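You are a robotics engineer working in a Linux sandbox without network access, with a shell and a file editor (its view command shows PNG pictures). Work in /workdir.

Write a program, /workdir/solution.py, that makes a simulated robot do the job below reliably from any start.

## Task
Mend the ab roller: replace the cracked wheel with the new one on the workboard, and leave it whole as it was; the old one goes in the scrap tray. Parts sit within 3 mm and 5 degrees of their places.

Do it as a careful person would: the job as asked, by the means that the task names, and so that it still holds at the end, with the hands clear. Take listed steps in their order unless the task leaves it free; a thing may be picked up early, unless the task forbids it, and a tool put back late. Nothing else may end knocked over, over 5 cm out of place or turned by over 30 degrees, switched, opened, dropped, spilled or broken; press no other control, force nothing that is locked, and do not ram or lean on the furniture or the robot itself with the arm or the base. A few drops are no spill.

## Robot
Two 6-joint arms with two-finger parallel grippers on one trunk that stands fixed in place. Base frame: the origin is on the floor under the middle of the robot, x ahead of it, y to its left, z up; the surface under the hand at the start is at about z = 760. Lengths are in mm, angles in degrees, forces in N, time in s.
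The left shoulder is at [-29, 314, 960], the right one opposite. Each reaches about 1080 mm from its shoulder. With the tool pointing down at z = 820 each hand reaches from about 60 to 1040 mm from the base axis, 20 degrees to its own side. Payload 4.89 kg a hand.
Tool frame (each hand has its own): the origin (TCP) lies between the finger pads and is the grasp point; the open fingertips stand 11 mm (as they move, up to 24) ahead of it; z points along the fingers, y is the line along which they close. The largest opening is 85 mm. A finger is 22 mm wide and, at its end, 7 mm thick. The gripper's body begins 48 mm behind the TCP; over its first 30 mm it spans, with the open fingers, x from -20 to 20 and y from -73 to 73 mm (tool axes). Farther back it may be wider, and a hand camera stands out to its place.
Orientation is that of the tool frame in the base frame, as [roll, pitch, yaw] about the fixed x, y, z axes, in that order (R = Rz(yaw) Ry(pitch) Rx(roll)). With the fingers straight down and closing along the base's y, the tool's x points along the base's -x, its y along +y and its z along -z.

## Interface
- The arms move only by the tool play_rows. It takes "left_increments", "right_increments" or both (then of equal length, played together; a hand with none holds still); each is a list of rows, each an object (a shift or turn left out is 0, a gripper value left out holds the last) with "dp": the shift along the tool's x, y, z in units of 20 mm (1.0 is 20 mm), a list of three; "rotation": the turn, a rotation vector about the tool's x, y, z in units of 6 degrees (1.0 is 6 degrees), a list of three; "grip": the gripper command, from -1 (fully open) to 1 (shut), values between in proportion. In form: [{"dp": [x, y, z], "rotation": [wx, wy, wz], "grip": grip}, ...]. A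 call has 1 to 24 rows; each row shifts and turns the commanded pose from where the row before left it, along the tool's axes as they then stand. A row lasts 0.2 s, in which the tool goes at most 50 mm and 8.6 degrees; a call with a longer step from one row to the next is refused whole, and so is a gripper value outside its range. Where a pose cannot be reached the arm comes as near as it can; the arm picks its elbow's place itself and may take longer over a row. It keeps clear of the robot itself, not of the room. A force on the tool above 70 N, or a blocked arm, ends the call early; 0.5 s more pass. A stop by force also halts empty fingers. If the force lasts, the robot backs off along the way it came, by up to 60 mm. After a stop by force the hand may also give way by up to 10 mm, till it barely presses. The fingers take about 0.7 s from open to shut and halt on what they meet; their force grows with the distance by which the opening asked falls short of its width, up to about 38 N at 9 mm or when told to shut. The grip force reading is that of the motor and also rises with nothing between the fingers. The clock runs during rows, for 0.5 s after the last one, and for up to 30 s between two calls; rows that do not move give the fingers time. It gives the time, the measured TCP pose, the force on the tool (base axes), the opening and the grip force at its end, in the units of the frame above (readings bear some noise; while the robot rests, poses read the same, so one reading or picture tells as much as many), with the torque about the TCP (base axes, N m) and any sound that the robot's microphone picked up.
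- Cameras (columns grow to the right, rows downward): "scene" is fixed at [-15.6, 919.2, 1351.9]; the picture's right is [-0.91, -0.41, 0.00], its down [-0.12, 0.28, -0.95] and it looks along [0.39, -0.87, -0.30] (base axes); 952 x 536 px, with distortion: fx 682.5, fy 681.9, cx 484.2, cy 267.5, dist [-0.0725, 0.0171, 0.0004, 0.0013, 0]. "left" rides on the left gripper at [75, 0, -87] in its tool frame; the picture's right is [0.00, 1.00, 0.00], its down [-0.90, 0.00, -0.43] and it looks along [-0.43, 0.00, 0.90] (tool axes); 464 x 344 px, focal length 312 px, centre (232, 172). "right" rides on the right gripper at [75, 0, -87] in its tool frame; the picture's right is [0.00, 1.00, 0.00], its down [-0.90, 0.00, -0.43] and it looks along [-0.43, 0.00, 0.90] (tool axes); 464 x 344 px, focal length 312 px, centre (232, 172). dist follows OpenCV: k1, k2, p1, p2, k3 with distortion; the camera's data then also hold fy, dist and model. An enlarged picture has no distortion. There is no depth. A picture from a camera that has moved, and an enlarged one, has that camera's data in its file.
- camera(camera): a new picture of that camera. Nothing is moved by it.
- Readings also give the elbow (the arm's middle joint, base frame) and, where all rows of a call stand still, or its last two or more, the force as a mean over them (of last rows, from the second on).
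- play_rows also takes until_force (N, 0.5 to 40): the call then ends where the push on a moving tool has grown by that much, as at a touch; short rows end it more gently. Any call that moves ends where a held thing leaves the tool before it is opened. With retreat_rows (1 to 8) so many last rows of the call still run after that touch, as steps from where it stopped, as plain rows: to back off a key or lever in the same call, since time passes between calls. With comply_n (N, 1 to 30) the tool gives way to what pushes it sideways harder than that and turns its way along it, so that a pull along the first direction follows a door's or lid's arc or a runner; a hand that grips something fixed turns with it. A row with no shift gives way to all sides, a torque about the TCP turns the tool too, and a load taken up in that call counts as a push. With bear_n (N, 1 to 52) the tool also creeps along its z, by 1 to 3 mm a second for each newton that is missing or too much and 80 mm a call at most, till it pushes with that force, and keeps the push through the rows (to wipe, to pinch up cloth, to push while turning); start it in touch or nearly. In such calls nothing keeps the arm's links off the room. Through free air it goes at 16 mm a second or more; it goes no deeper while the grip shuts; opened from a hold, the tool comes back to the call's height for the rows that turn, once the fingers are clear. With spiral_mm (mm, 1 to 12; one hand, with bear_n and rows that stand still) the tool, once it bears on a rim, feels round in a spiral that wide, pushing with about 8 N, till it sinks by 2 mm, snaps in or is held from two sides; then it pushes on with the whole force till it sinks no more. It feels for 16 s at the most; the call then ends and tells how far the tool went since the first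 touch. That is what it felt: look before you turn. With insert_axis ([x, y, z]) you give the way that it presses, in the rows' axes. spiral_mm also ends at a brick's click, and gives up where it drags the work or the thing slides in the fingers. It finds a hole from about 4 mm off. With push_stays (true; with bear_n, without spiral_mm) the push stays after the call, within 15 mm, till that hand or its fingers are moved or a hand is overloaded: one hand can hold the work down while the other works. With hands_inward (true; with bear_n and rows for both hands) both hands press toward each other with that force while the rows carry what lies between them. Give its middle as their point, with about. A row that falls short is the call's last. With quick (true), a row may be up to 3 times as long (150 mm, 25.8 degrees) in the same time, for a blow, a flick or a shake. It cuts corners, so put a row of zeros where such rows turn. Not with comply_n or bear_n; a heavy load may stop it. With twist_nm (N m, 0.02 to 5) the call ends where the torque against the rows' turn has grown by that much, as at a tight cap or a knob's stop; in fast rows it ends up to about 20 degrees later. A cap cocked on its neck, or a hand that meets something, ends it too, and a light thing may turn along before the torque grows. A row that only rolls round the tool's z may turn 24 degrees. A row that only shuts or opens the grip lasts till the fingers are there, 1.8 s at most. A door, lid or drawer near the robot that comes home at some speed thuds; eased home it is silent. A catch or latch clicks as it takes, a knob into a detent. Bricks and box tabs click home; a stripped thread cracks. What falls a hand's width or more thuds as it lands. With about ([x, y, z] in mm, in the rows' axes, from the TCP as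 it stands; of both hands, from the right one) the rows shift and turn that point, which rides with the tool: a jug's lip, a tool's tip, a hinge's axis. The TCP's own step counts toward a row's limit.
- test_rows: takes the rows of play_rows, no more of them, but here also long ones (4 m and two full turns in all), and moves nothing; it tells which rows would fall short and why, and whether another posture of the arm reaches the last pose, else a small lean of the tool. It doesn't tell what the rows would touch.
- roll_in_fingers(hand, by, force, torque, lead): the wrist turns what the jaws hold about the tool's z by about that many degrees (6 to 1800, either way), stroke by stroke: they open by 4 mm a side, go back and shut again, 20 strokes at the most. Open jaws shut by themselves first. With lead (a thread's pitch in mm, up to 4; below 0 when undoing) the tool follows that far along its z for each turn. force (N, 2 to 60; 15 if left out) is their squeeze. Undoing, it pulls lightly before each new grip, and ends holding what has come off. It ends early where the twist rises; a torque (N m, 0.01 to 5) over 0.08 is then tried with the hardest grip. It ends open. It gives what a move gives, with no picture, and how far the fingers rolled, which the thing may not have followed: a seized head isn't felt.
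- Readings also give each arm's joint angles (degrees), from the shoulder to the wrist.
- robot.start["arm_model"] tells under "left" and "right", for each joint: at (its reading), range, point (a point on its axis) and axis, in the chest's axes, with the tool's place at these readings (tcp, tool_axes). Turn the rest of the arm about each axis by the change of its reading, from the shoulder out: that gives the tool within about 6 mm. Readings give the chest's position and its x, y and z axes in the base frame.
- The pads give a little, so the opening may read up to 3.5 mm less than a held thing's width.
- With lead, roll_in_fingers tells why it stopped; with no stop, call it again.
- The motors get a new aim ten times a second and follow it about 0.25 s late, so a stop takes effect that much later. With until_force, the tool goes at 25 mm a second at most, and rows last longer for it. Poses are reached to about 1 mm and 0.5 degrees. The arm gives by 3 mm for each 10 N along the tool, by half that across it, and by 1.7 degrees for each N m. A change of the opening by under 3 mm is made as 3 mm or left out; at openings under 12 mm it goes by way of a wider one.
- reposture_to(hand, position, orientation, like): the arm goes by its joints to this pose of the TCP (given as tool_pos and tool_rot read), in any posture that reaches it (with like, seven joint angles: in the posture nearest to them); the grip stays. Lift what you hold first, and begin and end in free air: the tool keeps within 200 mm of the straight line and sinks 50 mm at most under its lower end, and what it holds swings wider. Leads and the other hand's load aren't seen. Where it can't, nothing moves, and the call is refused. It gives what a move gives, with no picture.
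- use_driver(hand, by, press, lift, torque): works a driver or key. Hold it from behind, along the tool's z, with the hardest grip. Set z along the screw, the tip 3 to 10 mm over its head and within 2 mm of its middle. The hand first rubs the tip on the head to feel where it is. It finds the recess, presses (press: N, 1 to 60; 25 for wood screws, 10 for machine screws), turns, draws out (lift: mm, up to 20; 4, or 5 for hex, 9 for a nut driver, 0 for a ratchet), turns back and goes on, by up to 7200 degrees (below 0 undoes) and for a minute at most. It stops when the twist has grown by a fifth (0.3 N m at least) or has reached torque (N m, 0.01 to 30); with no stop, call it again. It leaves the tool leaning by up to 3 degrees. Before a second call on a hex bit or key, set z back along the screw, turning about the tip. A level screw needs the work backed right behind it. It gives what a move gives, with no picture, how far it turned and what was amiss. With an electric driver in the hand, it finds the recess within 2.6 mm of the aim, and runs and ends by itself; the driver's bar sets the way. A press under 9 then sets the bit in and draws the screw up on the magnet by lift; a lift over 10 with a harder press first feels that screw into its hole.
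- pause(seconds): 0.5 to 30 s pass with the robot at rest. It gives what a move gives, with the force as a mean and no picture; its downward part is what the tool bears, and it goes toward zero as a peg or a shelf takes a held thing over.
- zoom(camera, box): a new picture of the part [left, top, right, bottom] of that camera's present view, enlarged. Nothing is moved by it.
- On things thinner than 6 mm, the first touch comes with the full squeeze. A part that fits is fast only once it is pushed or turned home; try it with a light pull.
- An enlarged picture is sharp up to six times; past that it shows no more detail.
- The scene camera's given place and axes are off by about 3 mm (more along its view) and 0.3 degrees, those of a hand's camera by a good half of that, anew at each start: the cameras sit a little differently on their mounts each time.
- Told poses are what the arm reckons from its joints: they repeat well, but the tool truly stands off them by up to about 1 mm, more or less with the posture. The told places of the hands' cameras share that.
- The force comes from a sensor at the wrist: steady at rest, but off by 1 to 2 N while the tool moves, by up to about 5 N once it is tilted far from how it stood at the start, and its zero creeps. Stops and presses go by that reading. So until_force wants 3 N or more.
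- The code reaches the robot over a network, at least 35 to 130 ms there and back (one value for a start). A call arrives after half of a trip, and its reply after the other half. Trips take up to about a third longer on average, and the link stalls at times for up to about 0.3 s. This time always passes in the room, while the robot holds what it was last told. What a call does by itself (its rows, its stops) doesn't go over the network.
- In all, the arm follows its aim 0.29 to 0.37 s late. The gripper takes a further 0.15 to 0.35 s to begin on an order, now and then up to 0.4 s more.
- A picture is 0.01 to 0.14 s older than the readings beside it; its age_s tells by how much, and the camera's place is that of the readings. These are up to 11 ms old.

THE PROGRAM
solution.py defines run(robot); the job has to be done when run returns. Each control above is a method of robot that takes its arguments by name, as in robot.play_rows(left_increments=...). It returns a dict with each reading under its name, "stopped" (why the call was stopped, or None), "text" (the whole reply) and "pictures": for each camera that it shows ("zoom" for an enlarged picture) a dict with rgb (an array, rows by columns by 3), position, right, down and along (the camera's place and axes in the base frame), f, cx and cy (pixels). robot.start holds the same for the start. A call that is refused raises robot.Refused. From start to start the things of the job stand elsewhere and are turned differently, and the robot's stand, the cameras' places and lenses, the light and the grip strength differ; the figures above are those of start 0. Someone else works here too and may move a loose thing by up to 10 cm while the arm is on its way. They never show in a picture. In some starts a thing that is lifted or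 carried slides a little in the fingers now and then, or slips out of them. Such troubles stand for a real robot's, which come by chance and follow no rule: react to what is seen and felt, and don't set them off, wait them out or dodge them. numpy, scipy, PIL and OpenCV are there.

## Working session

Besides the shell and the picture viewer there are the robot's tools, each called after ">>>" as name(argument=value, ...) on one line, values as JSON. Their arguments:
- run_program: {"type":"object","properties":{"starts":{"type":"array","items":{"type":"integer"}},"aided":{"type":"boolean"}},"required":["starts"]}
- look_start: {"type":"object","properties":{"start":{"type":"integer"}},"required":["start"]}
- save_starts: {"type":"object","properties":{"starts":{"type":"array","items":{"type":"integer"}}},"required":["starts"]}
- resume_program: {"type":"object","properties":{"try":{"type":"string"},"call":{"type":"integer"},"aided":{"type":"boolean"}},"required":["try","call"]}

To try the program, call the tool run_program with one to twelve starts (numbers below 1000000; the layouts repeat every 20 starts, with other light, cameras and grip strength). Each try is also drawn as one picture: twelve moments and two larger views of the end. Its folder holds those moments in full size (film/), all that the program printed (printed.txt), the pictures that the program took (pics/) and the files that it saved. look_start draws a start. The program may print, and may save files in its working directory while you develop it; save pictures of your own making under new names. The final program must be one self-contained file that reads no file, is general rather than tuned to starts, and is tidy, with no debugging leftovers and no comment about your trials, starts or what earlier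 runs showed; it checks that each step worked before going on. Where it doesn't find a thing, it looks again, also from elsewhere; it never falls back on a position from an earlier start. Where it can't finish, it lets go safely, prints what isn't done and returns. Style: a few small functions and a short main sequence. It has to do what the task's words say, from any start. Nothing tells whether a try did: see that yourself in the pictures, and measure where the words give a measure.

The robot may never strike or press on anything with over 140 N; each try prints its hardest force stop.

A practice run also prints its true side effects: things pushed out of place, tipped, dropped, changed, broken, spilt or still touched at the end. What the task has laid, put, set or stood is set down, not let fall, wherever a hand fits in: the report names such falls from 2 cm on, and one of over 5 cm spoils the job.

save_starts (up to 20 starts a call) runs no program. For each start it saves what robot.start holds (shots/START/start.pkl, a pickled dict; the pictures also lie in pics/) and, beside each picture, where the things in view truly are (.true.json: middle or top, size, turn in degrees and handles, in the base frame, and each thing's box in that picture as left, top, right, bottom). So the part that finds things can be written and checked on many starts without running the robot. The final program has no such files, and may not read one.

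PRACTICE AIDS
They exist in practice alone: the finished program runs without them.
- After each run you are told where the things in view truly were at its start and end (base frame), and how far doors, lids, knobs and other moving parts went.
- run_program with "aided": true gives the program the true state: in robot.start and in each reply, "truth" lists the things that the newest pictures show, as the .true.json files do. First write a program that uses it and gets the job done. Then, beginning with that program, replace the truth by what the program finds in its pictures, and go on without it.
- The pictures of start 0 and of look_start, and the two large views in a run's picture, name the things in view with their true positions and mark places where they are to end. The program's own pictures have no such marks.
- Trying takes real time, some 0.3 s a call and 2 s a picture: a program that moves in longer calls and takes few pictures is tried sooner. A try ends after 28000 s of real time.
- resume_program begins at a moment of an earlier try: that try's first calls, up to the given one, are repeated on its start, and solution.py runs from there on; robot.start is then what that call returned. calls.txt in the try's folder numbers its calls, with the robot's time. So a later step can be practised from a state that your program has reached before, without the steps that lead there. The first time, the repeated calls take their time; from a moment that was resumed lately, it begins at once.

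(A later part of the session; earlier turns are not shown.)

>>> run_program(starts=[141,142,143,144,145,146,147,148,149,150,151,152])

```text
start 141: the program ran to its end; ended at 647 s after 304 calls; force stops 0; side effects: none; picture: runs/029_start141/film.png
truly, at the start (base frame, mm): wheel middle [625.0, -120.0, 814.0], turned -76.0 degrees; wheel middle [615.0, -305.0, 929.0], turned -90.0 degrees; roller grip middle [615.0, -305.0, 998.0], turned -90.0 degrees; cracked wheel middle [615.0, -305.0, 899.0], turned -90.0 degrees; scrap top [633.0, 72.0, 778.0], turned -90.0 degrees; roller axle middle [615.0, -305.0, 883.0], turned -90.0 degrees; A-marked box front latch middle [783.0, -324.0, 911.0], turned to 165.0 degrees (shut 0.0, open 165.0); grey latch tongue middle [773.0, -324.0, 904.0], turned to 0.0 degrees (shut 0.0, open 20.0)
truly, at the end (base frame, mm): wheel middle [615.0, -306.0, 899.0], turned -90.0 degrees; wheel middle [614.0, -306.0, 929.0], turned -90.0 degrees; roller grip middle [614.0, -306.0, 998.0], turned -90.0 degrees; cracked wheel middle [633.0, 73.0, 793.0], turned -150.0 degrees; scrap top [633.0, 72.0, 778.0], turned -90.0 degrees; A-marked box front latch middle [783.0, -324.0, 911.0], turned to 165.0 degrees (shut 0.0, open 165.0); grey latch tongue middle [773.0, -324.0, 904.0], turned to 0.0 degrees (shut 0.0, open 20.0); roller axle middle [614.0, -306.0, 883.0], turned -90.0 degrees
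truly, parts that move: A-marked box front latch turns from 0 (shut) to 165 (open) degrees: 165 at the start, 165 to 165 on the way, 165 at the end; grey latch tongue turns from 0 (shut) to 20 (open) degrees: 0 at the start, 0 to 0 on the way, 0 at the end; collar grip turns from 0 (shut) to 40 (open) degrees: -0 at the start, -0 to -0 on the way, -0 at the end; collar grip turns from 0 (shut) to 40 (open) degrees: -0 at the start, -0 to -0 on the way, -0 at the end; collar grip turns from 0 (shut) to 40 (open) degrees: -0 at the start, -0 to -0 on the way, -0 at the end; kitchen scale tare button slides from 0 (shut) to 2 (open) mm: -0 at the start, -0 to -0 on the way, -0 at the end
Setback with the cracked wheel: it slipped out of the fingers
Setback with the cracked wheel: it binds on the axle
Setback with the cracked wheel: it binds on the axle
The ab roller is mended.

start 142: the program ran to its end; ended at 458 s after 218 calls; force stops 0; side effects: none; picture: runs/029_start142/film.png
truly, at the start (base frame, mm): wheel middle [575.0, -20.0, 814.0], turned -76.0 degrees; wheel middle [565.0, -205.0, 929.0], turned -90.0 degrees; roller grip middle [565.0, -205.0, 998.0], turned -90.0 degrees; cracked wheel middle [565.0, -205.0, 899.0], turned -90.0 degrees; scrap top [583.0, 172.0, 778.0], turned -90.0 degrees; roller axle middle [565.0, -205.0, 883.0], turned -90.0 degrees; grey latch tongue middle [723.0, -223.0, 904.0], turned to 0.0 degrees (shut 0.0, open 20.0); A-marked box front latch middle [733.0, -223.0, 911.0], turned to 165.0 degrees (shut 0.0, open 165.0)
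truly, at the end (base frame, mm): wheel middle [564.0, -205.0, 899.0], turned -90.0 degrees; wheel middle [565.0, -206.0, 929.0], turned -90.0 degrees; roller grip middle [564.0, -205.0, 998.0], turned -90.0 degrees; cracked wheel middle [583.0, 172.0, 793.0], turned -90.0 degrees; scrap top [583.0, 172.0, 778.0], turned -90.0 degrees; A-marked box front latch middle [733.0, -223.0, 911.0], turned to 165.0 degrees (shut 0.0, open 165.0); grey latch tongue middle [723.0, -223.0, 904.0], turned to 0.0 degrees (shut 0.0, open 20.0); roller axle middle [564.0, -205.0, 883.0], turned -91.0 degrees
truly, parts that move: grey latch tongue turns from 0 (shut) to 20 (open) degrees: 0 at the start, 0 to 0 on the way, 0 at the end; A-marked box front latch turns from 0 (shut) to 165 (open) degrees: 165 at the start, 165 to 165 on the way, 165 at the end; grey latch tongue turns from 0 (shut) to 20 (open) degrees: 0 at the start, 0 to 0 on the way, 0 at the end; grey latch tongue turns from 0 (shut) to 20 (open) degrees: 0 at the start, 0 to 0 on the way, 0 at the end; collar grip turns from 0 (shut) to 40 (open) degrees: -0 at the start, -0 to -0 on the way, -0 at the end; collar grip turns from 0 (shut) to 40 (open) degrees: -0 at the start, -0 to -0 on the way, -0 at the end; collar grip turns from 0 (shut) to 40 (open) degrees: -0 at the start, -0 to -0 on the way, -0 at the end; kitchen scale tare button slides from 0 (shut) to 2 (open) mm: -0 at the start, -0 to -0 on the way, -0 at the end
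The ab roller is mended.

start 143: the program ran to its end; ended at 457 s after 219 calls; force stops 0; side effects: none; picture: runs/029_start143/film.png
truly, at the start (base frame, mm): wheel middle [475.0, -20.0, 814.0], turned -76.0 degrees; wheel middle [465.0, -205.0, 929.0], turned -90.0 degrees; roller grip middle [465.0, -205.0, 998.0], turned -90.0 degrees; cracked wheel middle [465.0, -205.0, 899.0], turned -90.0 degrees; scrap top [483.0, 172.0, 778.0], turned -90.0 degrees; A-marked box front latch middle [633.0, -223.0, 911.0], turned to 165.0 degrees (shut 0.0, open 165.0); grey latch tongue middle [623.0, -223.0, 904.0], turned to 0.0 degrees (shut 0.0, open 20.0); roller axle middle [465.0, -205.0, 883.0], turned -90.0 degrees; scrap tray middle [483.0, 172.0, 791.0], turned -90.0 degrees
truly, at the end (base frame, mm): wheel middle [465.0, -206.0, 899.0], turned -90.0 degrees; wheel middle [465.0, -206.0, 929.0], turned -90.0 degrees; roller grip middle [465.0, -206.0, 998.0], turned -90.0 degrees; cracked wheel middle [483.0, 172.0, 793.0], turned -90.0 degrees; scrap top [483.0, 172.0, 778.0], turned -90.0 degrees; A-marked box front latch middle [633.0, -223.0, 911.0], turned to 165.0 degrees (shut 0.0, open 165.0); grey latch tongue middle [623.0, -223.0, 904.0], turned to 0.0 degrees (shut 0.0, open 20.0); roller axle middle [465.0, -206.0, 883.0], turned -90.0 degrees; red gym shorts middle [502.0, 416.0, 790.0], its own corners (two of the hem, then the upper outer ends) [[458.0, 304.0, 785.0], [431.0, 418.0, 761.0], [578.0, 452.0, 762.0], [478.0, 282.0, 767.0]], the middle of its top edge [625.0, 382.0, 776.0], 19% lying open
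truly, parts that move: A-marked box front latch turns from 0 (shut) to 165 (open) degrees: 165 at the start, 165 to 165 on the way, 165 at the end; grey latch tongue turns from 0 (shut) to 20 (open) degrees: 0 at the start, 0 to 0 on the way, 0 at the end; collar grip turns from 0 (shut) to 40 (open) degrees: -0 at the start, -0 to -0 on the way, -0 at the end; collar grip turns from 0 (shut) to 40 (open) degrees: -0 at the start, -0 to -0 on the way, -0 at the end; collar grip turns from 0 (shut) to 40 (open) degrees: -0 at the start, -0 to -0 on the way, -0 at the end; kitchen scale tare button slides from 0 (shut) to 2 (open) mm: -0 at the start, -0 to -0 on the way, -0 at the end
The ab roller is mended.

start 144: the program ran to its end; ended at 508 s after 250 calls; force stops 0; side effects: none; picture: runs/029_start144/film.png
truly, at the start (base frame, mm): wheel middle [575.0, -120.0, 814.0], turned -76.0 degrees; wheel middle [565.0, -305.0, 929.0], turned -90.0 degrees; roller grip middle [565.0, -305.0, 998.0], turned -90.0 degrees; cracked wheel middle [565.0, -305.0, 899.0], turned -90.0 degrees; scrap top [583.0, 72.0, 778.0], turned -90.0 degrees; roller axle middle [565.0, -305.0, 883.0], turned -90.0 degrees; scrap tray middle [583.0, 72.0, 791.0], turned -90.0 degrees; grey latch tongue middle [723.0, -323.0, 904.0], turned to 0.0 degrees (shut 0.0, open 20.0); A-marked box front latch middle [733.0, -323.0, 911.0], turned to 165.0 degrees (shut 0.0, open 165.0)
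truly, at the end (base frame, mm): wheel middle [565.0, -304.0, 899.0], turned -90.0 degrees; wheel middle [566.0, -305.0, 929.0], turned -90.0 degrees; roller grip middle [566.0, -305.0, 998.0], turned -89.0 degrees; cracked wheel middle [583.0, 72.0, 793.0], turned -90.0 degrees; scrap top [583.0, 72.0, 778.0], turned -90.0 degrees; A-marked box front latch middle [733.0, -323.0, 911.0], turned to 165.0 degrees (shut 0.0, open 165.0); grey latch tongue middle [723.0, -323.0, 904.0], turned to 0.0 degrees (shut 0.0, open 20.0); roller axle middle [566.0, -305.0, 883.0], turned -90.0 degrees
truly, parts that move: grey latch tongue turns from 0 (shut) to 20 (open) degrees: 0 at the start, 0 to 0 on the way, 0 at the end; A-marked box front latch turns from 0 (shut) to 165 (open) degrees: 165 at the start, 165 to 165 on the way, 165 at the end; kitchen scale tare button slides from 0 (shut) to 2 (open) mm: -0 at the start, -0 to -0 on the way, -0 at the end
Setback with the cracked wheel: it binds on the axle
The ab roller is mended.

start 145: the program ran to its end; ended at 447 s after 217 calls; force stops 0; side effects: none; picture: runs/029_start145/film.png
truly, at the start (base frame, mm): wheel middle [575.0, -120.0, 814.0], turned -76.0 degrees; wheel middle [565.0, -305.0, 929.0], turned -90.0 degrees; roller grip middle [565.0, -305.0, 998.0], turned -90.0 degrees; cracked wheel middle [565.0, -305.0, 899.0], turned -90.0 degrees; scrap top [583.0, 72.0, 778.0], turned -90.0 degrees; roller axle middle [565.0, -305.0, 883.0], turned -90.0 degrees
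truly, at the end (base frame, mm): wheel middle [565.0, -305.0, 899.0], turned -90.0 degrees; wheel middle [566.0, -305.0, 929.0], turned -90.0 degrees; roller grip middle [566.0, -305.0, 998.0], turned -90.0 degrees; cracked wheel middle [581.0, 73.0, 793.0], turned -90.0 degrees; scrap top [583.0, 72.0, 778.0], turned -90.0 degrees; A-marked box front latch middle [733.0, -323.0, 911.0], turned to 165.0 degrees (shut 0.0, open 165.0); grey latch tongue middle [723.0, -323.0, 904.0], turned to 0.0 degrees (shut 0.0, open 20.0); roller axle middle [566.0, -305.0, 883.0], turned -90.0 degrees
truly, parts that move: A-marked box front latch turns from 0 (shut) to 165 (open) degrees: 165 at the start, 165 to 165 on the way, 165 at the end; grey latch tongue turns from 0 (shut) to 20 (open) degrees: 0 at the start, 0 to 0 on the way, 0 at the end; kitchen scale tare button slides from 0 (shut) to 2 (open) mm: -0 at the start, -0 to -0 on the way, -0 at the end
The ab roller is mended.

start 146: the program ran to its end; ended at 528 s after 261 calls; force stops 0; side effects: none; picture: runs/029_start146/film.png
truly, at the start (base frame, mm): wheel middle [475.0, -70.0, 814.0], turned -76.0 degrees; wheel middle [465.0, -255.0, 929.0], turned -90.0 degrees; roller grip middle [465.0, -255.0, 998.0], turned -90.0 degrees; cracked wheel middle [465.0, -255.0, 899.0], turned -90.0 degrees; scrap top [483.0, 122.0, 778.0], turned -90.0 degrees; A-marked box front latch middle [633.0, -274.0, 911.0], turned to 165.0 degrees (shut 0.0, open 165.0); grey latch tongue middle [623.0, -274.0, 904.0], turned to 0.0 degrees (shut 0.0, open 20.0); roller axle middle [465.0, -255.0, 883.0], turned -90.0 degrees; scrap tray middle [483.0, 122.0, 791.0], turned -90.0 degrees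; A-marked box middle [773.0, -274.0, 848.0], turned 0.0 degrees; roller leaflet middle [755.0, 105.0, 893.0], turned -89.0 degrees
truly, at the end (base frame, mm): wheel middle [465.0, -255.0, 899.0], turned -90.0 degrees; wheel middle [466.0, -256.0, 929.0], turned -90.0 degrees; roller grip middle [465.0, -255.0, 998.0], turned -100.0 degrees; cracked wheel middle [483.0, 123.0, 793.0], turned -90.0 degrees; scrap top [483.0, 122.0, 778.0], turned -90.0 degrees; A-marked box front latch middle [633.0, -274.0, 911.0], turned to 165.0 degrees (shut 0.0, open 165.0); grey latch tongue middle [623.0, -274.0, 904.0], turned to 0.0 degrees (shut 0.0, open 20.0); roller axle middle [465.0, -255.0, 883.0], turned -89.0 degrees; red gym shorts middle [502.0, 366.0, 790.0], its own corners (two of the hem, then the upper outer ends) [[458.0, 253.0, 785.0], [431.0, 368.0, 761.0], [578.0, 402.0, 762.0], [478.0, 232.0, 767.0]], the middle of its top edge [625.0, 331.0, 776.0], 19% lying open
truly, parts that move: A-marked box front latch turns from 0 (shut) to 165 (open) degrees: 165 at the start, 165 to 165 on the way, 165 at the end; grey latch tongue turns from 0 (shut) to 20 (open) degrees: 0 at the start, 0 to 0 on the way, 0 at the end; collar grip turns from 0 (shut) to 40 (open) degrees: -0 at the start, -0 to -0 on the way, -0 at the end; collar grip turns from 0 (shut) to 40 (open) degrees: -0 at the start, -0 to -0 on the way, -0 at the end; collar grip turns from 0 (shut) to 40 (open) degrees: -0 at the start, -0 to -0 on the way, -0 at the end; grey strap end turns from 0 (shut) to 33 (open) degrees: -0 at the start, -0 to -0 on the way, -0 at the end; grey strap end turns from 0 (shut) to 33 (open) degrees: -0 at the start, -0 to -0 on the way, -0 at the end; A-marked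 box lid handle slides from 0 (shut) to 22 (open) mm: -0 at the start, -0 to -0 on the way, -0 at the end
Setback with the grip: it slipped out of the fingers
The ab roller is mended.

start 147: the program ran to its end; ended at 492 s after 239 calls; force stops 0; side effects: none; picture: runs/029_start147/film.png
truly, at the start (base frame, mm): wheel middle [475.0, -120.0, 814.0], turned -76.0 degrees; wheel middle [465.0, -305.0, 929.0], turned -90.0 degrees; roller grip middle [465.0, -305.0, 998.0], turned -90.0 degrees; cracked wheel middle [465.0, -305.0, 899.0], turned -90.0 degrees; scrap top [483.0, 72.0, 778.0], turned -90.0 degrees; A-marked box front latch middle [633.0, -324.0, 911.0], turned to 165.0 degrees (shut 0.0, open 165.0); grey latch tongue middle [623.0, -324.0, 904.0], turned to 0.0 degrees (shut 0.0, open 20.0); roller axle middle [465.0, -305.0, 883.0], turned -90.0 degrees
truly, at the end (base frame, mm): wheel middle [464.0, -305.0, 899.0], turned -90.0 degrees; wheel middle [465.0, -306.0, 929.0], turned -90.0 degrees; roller grip middle [465.0, -306.0, 998.0], turned -97.0 degrees; cracked wheel middle [482.0, 72.0, 793.0], turned -90.0 degrees; scrap top [483.0, 72.0, 778.0], turned -90.0 degrees; A-marked box front latch middle [633.0, -324.0, 911.0], turned to 165.0 degrees (shut 0.0, open 165.0); grey latch tongue middle [623.0, -324.0, 904.0], turned to 0.0 degrees (shut 0.0, open 20.0); roller axle middle [465.0, -306.0, 883.0], turned -90.0 degrees
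truly, parts that move: A-marked box front latch turns from 0 (shut) to 165 (open) degrees: 165 at the start, 165 to 165 on the way, 165 at the end; grey latch tongue turns from 0 (shut) to 20 (open) degrees: 0 at the start, 0 to 0 on the way, 0 at the end; collar grip turns from 0 (shut) to 40 (open) degrees: -0 at the start, -0 to -0 on the way, -0 at the end; collar grip turns from 0 (shut) to 40 (open) degrees: -0 at the start, -0 to -0 on the way, -0 at the end; collar grip turns from 0 (shut) to 40 (open) degrees: -0 at the start, -0 to -0 on the way, -0 at the end; collar grip turns from 0 (shut) to 40 (open) degrees: -0 at the start, -0 to -0 on the way, -0 at the end; kitchen scale tare button slides from 0 (shut) to 2 (open) mm: -0 at the start, -0 to -0 on the way, -0 at the end
Setback with the new wheel: it slipped out of the fingers
The ab roller is mended.

start 148: the program ran to its end; ended at 539 s after 266 calls; force stops 0; side effects: none; picture: runs/029_start148/film.png
truly, at the start (base frame, mm): wheel middle [525.0, -170.0, 814.0], turned -76.0 degrees; wheel middle [515.0, -355.0, 929.0], turned -90.0 degrees; roller grip middle [515.0, -355.0, 998.0], turned -90.0 degrees; cracked wheel middle [515.0, -355.0, 899.0], turned -90.0 degrees; scrap top [533.0, 22.0, 778.0], turned -90.0 degrees; scrap tray middle [533.0, 22.0, 791.0], turned -90.0 degrees; roller axle middle [515.0, -355.0, 883.0], turned -90.0 degrees; workboard middle [545.0, -215.0, 798.0], turned -90.0 degrees; roller leaflet middle [782.0, 17.0, 893.0], turned -91.0 degrees
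truly, at the end (base frame, mm): wheel middle [516.0, -355.0, 899.0], turned -90.0 degrees; wheel middle [516.0, -356.0, 929.0], turned -90.0 degrees; roller grip middle [516.0, -356.0, 998.0], turned -90.0 degrees; cracked wheel middle [533.0, 22.0, 793.0], turned -90.0 degrees; scrap top [533.0, 22.0, 778.0], turned -90.0 degrees; A-marked box front latch middle [683.0, -373.0, 911.0], turned to 165.0 degrees (shut 0.0, open 165.0); grey latch tongue middle [673.0, -373.0, 904.0], turned to 0.0 degrees (shut 0.0, open 20.0); roller axle middle [516.0, -356.0, 883.0], turned -91.0 degrees
truly, parts that move: A-marked box front latch turns from 0 (shut) to 165 (open) degrees: 165 at the start, 165 to 165 on the way, 165 at the end; grey latch tongue turns from 0 (shut) to 20 (open) degrees: 0 at the start, 0 to 0 on the way, 0 at the end; collar grip turns from 0 (shut) to 40 (open) degrees: -0 at the start, -0 to -0 on the way, -0 at the end; collar grip turns from 0 (shut) to 40 (open) degrees: -0 at the start, -0 to -0 on the way, -0 at the end; collar grip turns from 0 (shut) to 40 (open) degrees: -0 at the start, -0 to -0 on the way, -0 at the end; collar grip turns from 0 (shut) to 40 (open) degrees: -0 at the start, -0 to -0 on the way, -0 at the end; kitchen scale tare button slides from 0 (shut) to 2 (open) mm: -0 at the start, -0 to -0 on the way, -0 at the end
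Setback with the grip: it slipped out of the fingers
The ab roller is mended.

start 149: the program ran to its end; ended at 507 s after 240 calls; force stops 0; side effects: none; picture: runs/029_start149/film.png
truly, at the start (base frame, mm): wheel middle [575.0, 30.0, 814.0], turned -76.0 degrees; wheel middle [565.0, -155.0, 929.0], turned -90.0 degrees; roller grip middle [565.0, -155.0, 998.0], turned -90.0 degrees; cracked wheel middle [565.0, -155.0, 899.0], turned -90.0 degrees; scrap top [583.0, 222.0, 778.0], turned -90.0 degrees; roller axle middle [565.0, -155.0, 883.0], turned -90.0 degrees; grey latch tongue middle [723.0, -173.0, 904.0], turned to 0.0 degrees (shut 0.0, open 20.0); A-marked box front latch middle [733.0, -173.0, 911.0], turned to 165.0 degrees (shut 0.0, open 165.0)
truly, at the end (base frame, mm): wheel middle [565.0, -155.0, 899.0], turned -90.0 degrees; wheel middle [565.0, -156.0, 929.0], turned -90.0 degrees; roller grip middle [565.0, -156.0, 998.0], turned -90.0 degrees; cracked wheel middle [582.0, 224.0, 793.0], turned -90.0 degrees; scrap top [583.0, 222.0, 778.0], turned -90.0 degrees; A-marked box front latch middle [733.0, -173.0, 911.0], turned to 165.0 degrees (shut 0.0, open 165.0); grey latch tongue middle [723.0, -173.0, 904.0], turned to 0.0 degrees (shut 0.0, open 20.0); roller axle middle [565.0, -156.0, 883.0], turned -89.0 degrees
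truly, parts that move: grey latch tongue turns from 0 (shut) to 20 (open) degrees: 0 at the start, 0 to 0 on the way, 0 at the end; A-marked box front latch turns from 0 (shut) to 165 (open) degrees: 165 at the start, 165 to 165 on the way, 165 at the end; grey latch tongue turns from 0 (shut) to 20 (open) degrees: 0 at the start, 0 to 0 on the way, 0 at the end; grey latch tongue turns from 0 (shut) to 20 (open) degrees: 0 at the start, 0 to 0 on the way, 0 at the end; collar grip turns from 0 (shut) to 40 (open) degrees: -0 at the start, -0 to -0 on the way, -0 at the end; collar grip turns from 0 (shut) to 40 (open) degrees: -0 at the start, -0 to -0 on the way, -0 at the end; collar grip turns from 0 (shut) to 40 (open) degrees: -0 at the start, -0 to -0 on the way, -0 at the end; collar grip turns from 0 (shut) to 40 (open) degrees: -0 at the start, -0 to -0 on the way, -0 at the end
Setback with the good wheel: it slipped out of the fingers
The ab roller is mended.

start 150: the program ran to its end; ended at 448 s after 222 calls; force stops 0; side effects: none; picture: runs/029_start150/film.png
truly, at the start (base frame, mm): wheel middle [675.0, -70.0, 814.0], turned -76.0 degrees; wheel middle [665.0, -255.0, 929.0], turned -90.0 degrees; roller grip middle [665.0, -255.0, 998.0], turned -90.0 degrees; cracked wheel middle [665.0, -255.0, 899.0], turned -90.0 degrees; scrap top [683.0, 122.0, 778.0], turned -90.0 degrees; roller axle middle [665.0, -255.0, 883.0], turned -90.0 degrees
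truly, at the end (base frame, mm): wheel middle [664.0, -255.0, 899.0], turned -90.0 degrees; wheel middle [665.0, -255.0, 929.0], turned -90.0 degrees; roller grip middle [664.0, -255.0, 998.0], turned -90.0 degrees; cracked wheel middle [683.0, 121.0, 793.0], turned -90.0 degrees; scrap top [683.0, 122.0, 778.0], turned -90.0 degrees; A-marked box front latch middle [833.0, -274.0, 911.0], turned to 165.0 degrees (shut 0.0, open 165.0); grey latch tongue middle [823.0, -274.0, 904.0], turned to 0.0 degrees (shut 0.0, open 20.0); roller axle middle [664.0, -255.0, 883.0], turned -91.0 degrees
truly, parts that move: grey latch tongue turns from 0 (shut) to 20 (open) degrees: 0 at the start, 0 to 0 on the way, 0 at the end; A-marked box front latch turns from 0 (shut) to 165 (open) degrees: 165 at the start, 165 to 165 on the way, 165 at the end; kitchen scale tare button slides from 0 (shut) to 2 (open) mm: -0 at the start, -0 to -0 on the way, -0 at the end
The ab roller is mended.

start 151: the program ran to its end; ended at 502 s after 239 calls; force stops 0; side effects: none; picture: runs/029_start151/film.png
truly, at the start (base frame, mm): wheel middle [575.0, -70.0, 814.0], turned -76.0 degrees; wheel middle [565.0, -255.0, 929.0], turned -90.0 degrees; roller grip middle [565.0, -255.0, 998.0], turned -90.0 degrees; cracked wheel middle [565.0, -255.0, 899.0], turned -90.0 degrees; scrap top [583.0, 122.0, 778.0], turned -90.0 degrees; roller axle middle [565.0, -255.0, 883.0], turned -90.0 degrees; grey latch tongue middle [723.0, -273.0, 904.0], turned to 0.0 degrees (shut 0.0, open 20.0); A-marked box front latch middle [733.0, -273.0, 911.0], turned to 165.0 degrees (shut 0.0, open 165.0)
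truly, at the end (base frame, mm): wheel middle [565.0, -255.0, 899.0], turned -90.0 degrees; wheel middle [565.0, -256.0, 929.0], turned -90.0 degrees; roller grip middle [565.0, -255.0, 998.0], turned -90.0 degrees; cracked wheel middle [582.0, 121.0, 793.0], turned -90.0 degrees; scrap top [583.0, 122.0, 778.0], turned -90.0 degrees; A-marked box front latch middle [733.0, -273.0, 911.0], turned to 165.0 degrees (shut 0.0, open 165.0); grey latch tongue middle [723.0, -273.0, 904.0], turned to 0.0 degrees (shut 0.0, open 20.0); roller axle middle [565.0, -255.0, 883.0], turned -93.0 degrees
truly, parts that move: grey latch tongue turns from 0 (shut) to 20 (open) degrees: 0 at the start, 0 to 0 on the way, 0 at the end; A-marked box front latch turns from 0 (shut) to 165 (open) degrees: 165 at the start, 165 to 165 on the way, 165 at the end; collar grip turns from 0 (shut) to 40 (open) degrees: -0 at the start, -0 to -0 on the way, -0 at the end; collar grip turns from 0 (shut) to 40 (open) degrees: -0 at the start, -0 to -0 on the way, -0 at the end; collar grip turns from 0 (shut) to 40 (open) degrees: -0 at the start, -0 to -0 on the way, -0 at the end; collar grip turns from 0 (shut) to 40 (open) degrees: -0 at the start, -0 to -0 on the way, -0 at the end
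Setback with the good wheel: it is not where it was
The ab roller is mended.

start 152: the program ran to its end; ended at 691 s after 327 calls; force stops 0; side effects: none; picture: runs/029_start152/film.png
truly, at the start (base frame, mm): wheel middle [625.0, -20.0, 814.0], turned -76.0 degrees; wheel middle [615.0, -205.0, 929.0], turned -90.0 degrees; roller grip middle [615.0, -205.0, 998.0], turned -90.0 degrees; cracked wheel middle [615.0, -205.0, 899.0], turned -90.0 degrees; scrap top [633.0, 172.0, 778.0], turned -90.0 degrees; roller axle middle [615.0, -205.0, 883.0], turned -90.0 degrees; grey latch tongue middle [773.0, -223.0, 904.0], turned to 0.0 degrees (shut 0.0, open 20.0); A-marked box front latch middle [783.0, -223.0, 911.0], turned to 165.0 degrees (shut 0.0, open 165.0); scrap tray middle [633.0, 172.0, 791.0], turned -90.0 degrees
truly, at the end (base frame, mm): wheel middle [614.0, -205.0, 899.0], turned -90.0 degrees; wheel middle [615.0, -206.0, 929.0], turned -30.0 degrees; roller grip middle [614.0, -205.0, 998.0], turned -88.0 degrees; cracked wheel middle [632.0, 172.0, 793.0], turned -90.0 degrees; scrap top [633.0, 172.0, 778.0], turned -90.0 degrees; A-marked box front latch middle [783.0, -223.0, 911.0], turned to 165.0 degrees (shut 0.0, open 165.0); grey latch tongue middle [773.0, -223.0, 904.0], turned to 0.0 degrees (shut 0.0, open 20.0); roller axle middle [614.0, -205.0, 883.0], turned -89.0 degrees
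truly, parts that move: grey latch tongue turns from 0 (shut) to 20 (open) degrees: 0 at the start, 0 to 0 on the way, 0 at the end; A-marked box front latch turns from 0 (shut) to 165 (open) degrees: 165 at the start, 165 to 165 on the way, 165 at the end; collar grip turns from 0 (shut) to 40 (open) degrees: -0 at the start, -0 to -0 on the way, -0 at the end; collar grip turns from 0 (shut) to 40 (open) degrees: -0 at the start, -0 to -0 on the way, -0 at the end; kitchen scale tare button slides from 0 (shut) to 2 (open) mm: -0 at the start, -0 to -0 on the way, -0 at the end
Setback with the grip: it slipped out of the fingers
Setback with the good wheel: it slipped out of the fingers
Setback with the good wheel: it slipped out of the fingers
Setback with the cracked wheel: it slipped out of the fingers
Setback with the good wheel: it is not where it was
The ab roller is mended.
```

```bash
cd /workdir && cmp solution.py main.py && cmp solution.py runs/029_start152/solution.py && echo "solution.py is the tested file" && grep -c "Spy\|truth\|builtins" solution.py; tail -18 solution.py; for d in runs/029_*; do echo "$d slips=$(grep -c slipped $d/printed.txt) binds=$(grep -c binds $d/printed.txt) moved=$(grep -c 'not where' $d/printed.txt) $(tail -1 $d/printed.txt)"; done
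```

```text
solution.py is the tested file
0

def run(robot):
    job = Mender(robot)
    steps = [('take the grip off', job.grip, job.aside),
             ('take the good wheel off', job.good, job.aside),
             ('scrap the cracked wheel', job.cracked, job.in_tray),
             ('fit the new wheel', job.new, job.on_seat),
             ('refit the good wheel', job.good, job.on_seat),
             ('refit the grip', job.grip, job.on_seat)]
    try:
        job.survey()
        while steps:
            job.transfer(*steps[0][1:])
            steps.pop(0)
        job.right.play(job.right.rows_to(at_height(job.right.pose, OVERVIEW), 40))
        print('The ab roller is mended.')
    except Setback as trouble:
        print(f'Stopped: {trouble}. Not done: {", ".join(step[0] for step in steps)}.')
runs/029_start141 slips=1 binds=2 moved=0 The ab roller is mended.
runs/029_start142 slips=0 binds=0 moved=0 The ab roller is mended.
runs/029_start143 slips=0 binds=0 moved=0 The ab roller is mended.
runs/029_start144 slips=0 binds=1 moved=0 The ab roller is mended.
runs/029_start145 slips=0 binds=0 moved=0 The ab roller is mended.
runs/029_start146 slips=1 binds=0 moved=0 The ab roller is mended.
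runs/029_start147 slips=1 binds=0 moved=0 The ab roller is mended.
runs/029_start148 slips=1 binds=0 moved=0 The ab roller is mended.
runs/029_start149 slips=1 binds=0 moved=0 The ab roller is mended.
runs/029_start150 slips=0 binds=0 moved=0 The ab roller is mended.
runs/029_start151 slips=0 binds=0 moved=1 The ab roller is mended.
runs/029_start152 slips=4 binds=0 moved=1 The ab roller is mended.
```

View /workdir/runs/029_start152/film.png

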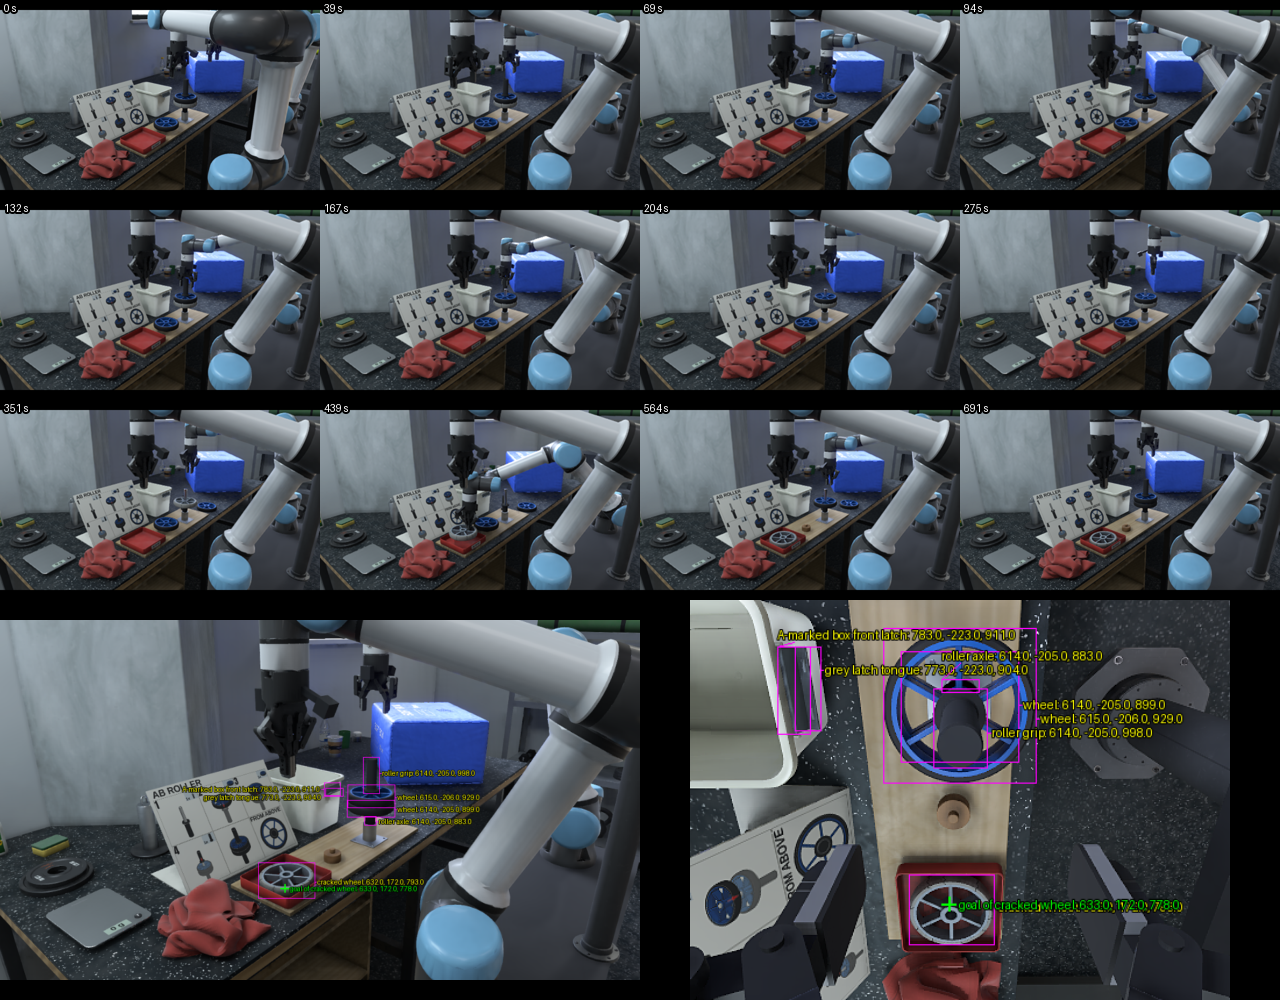

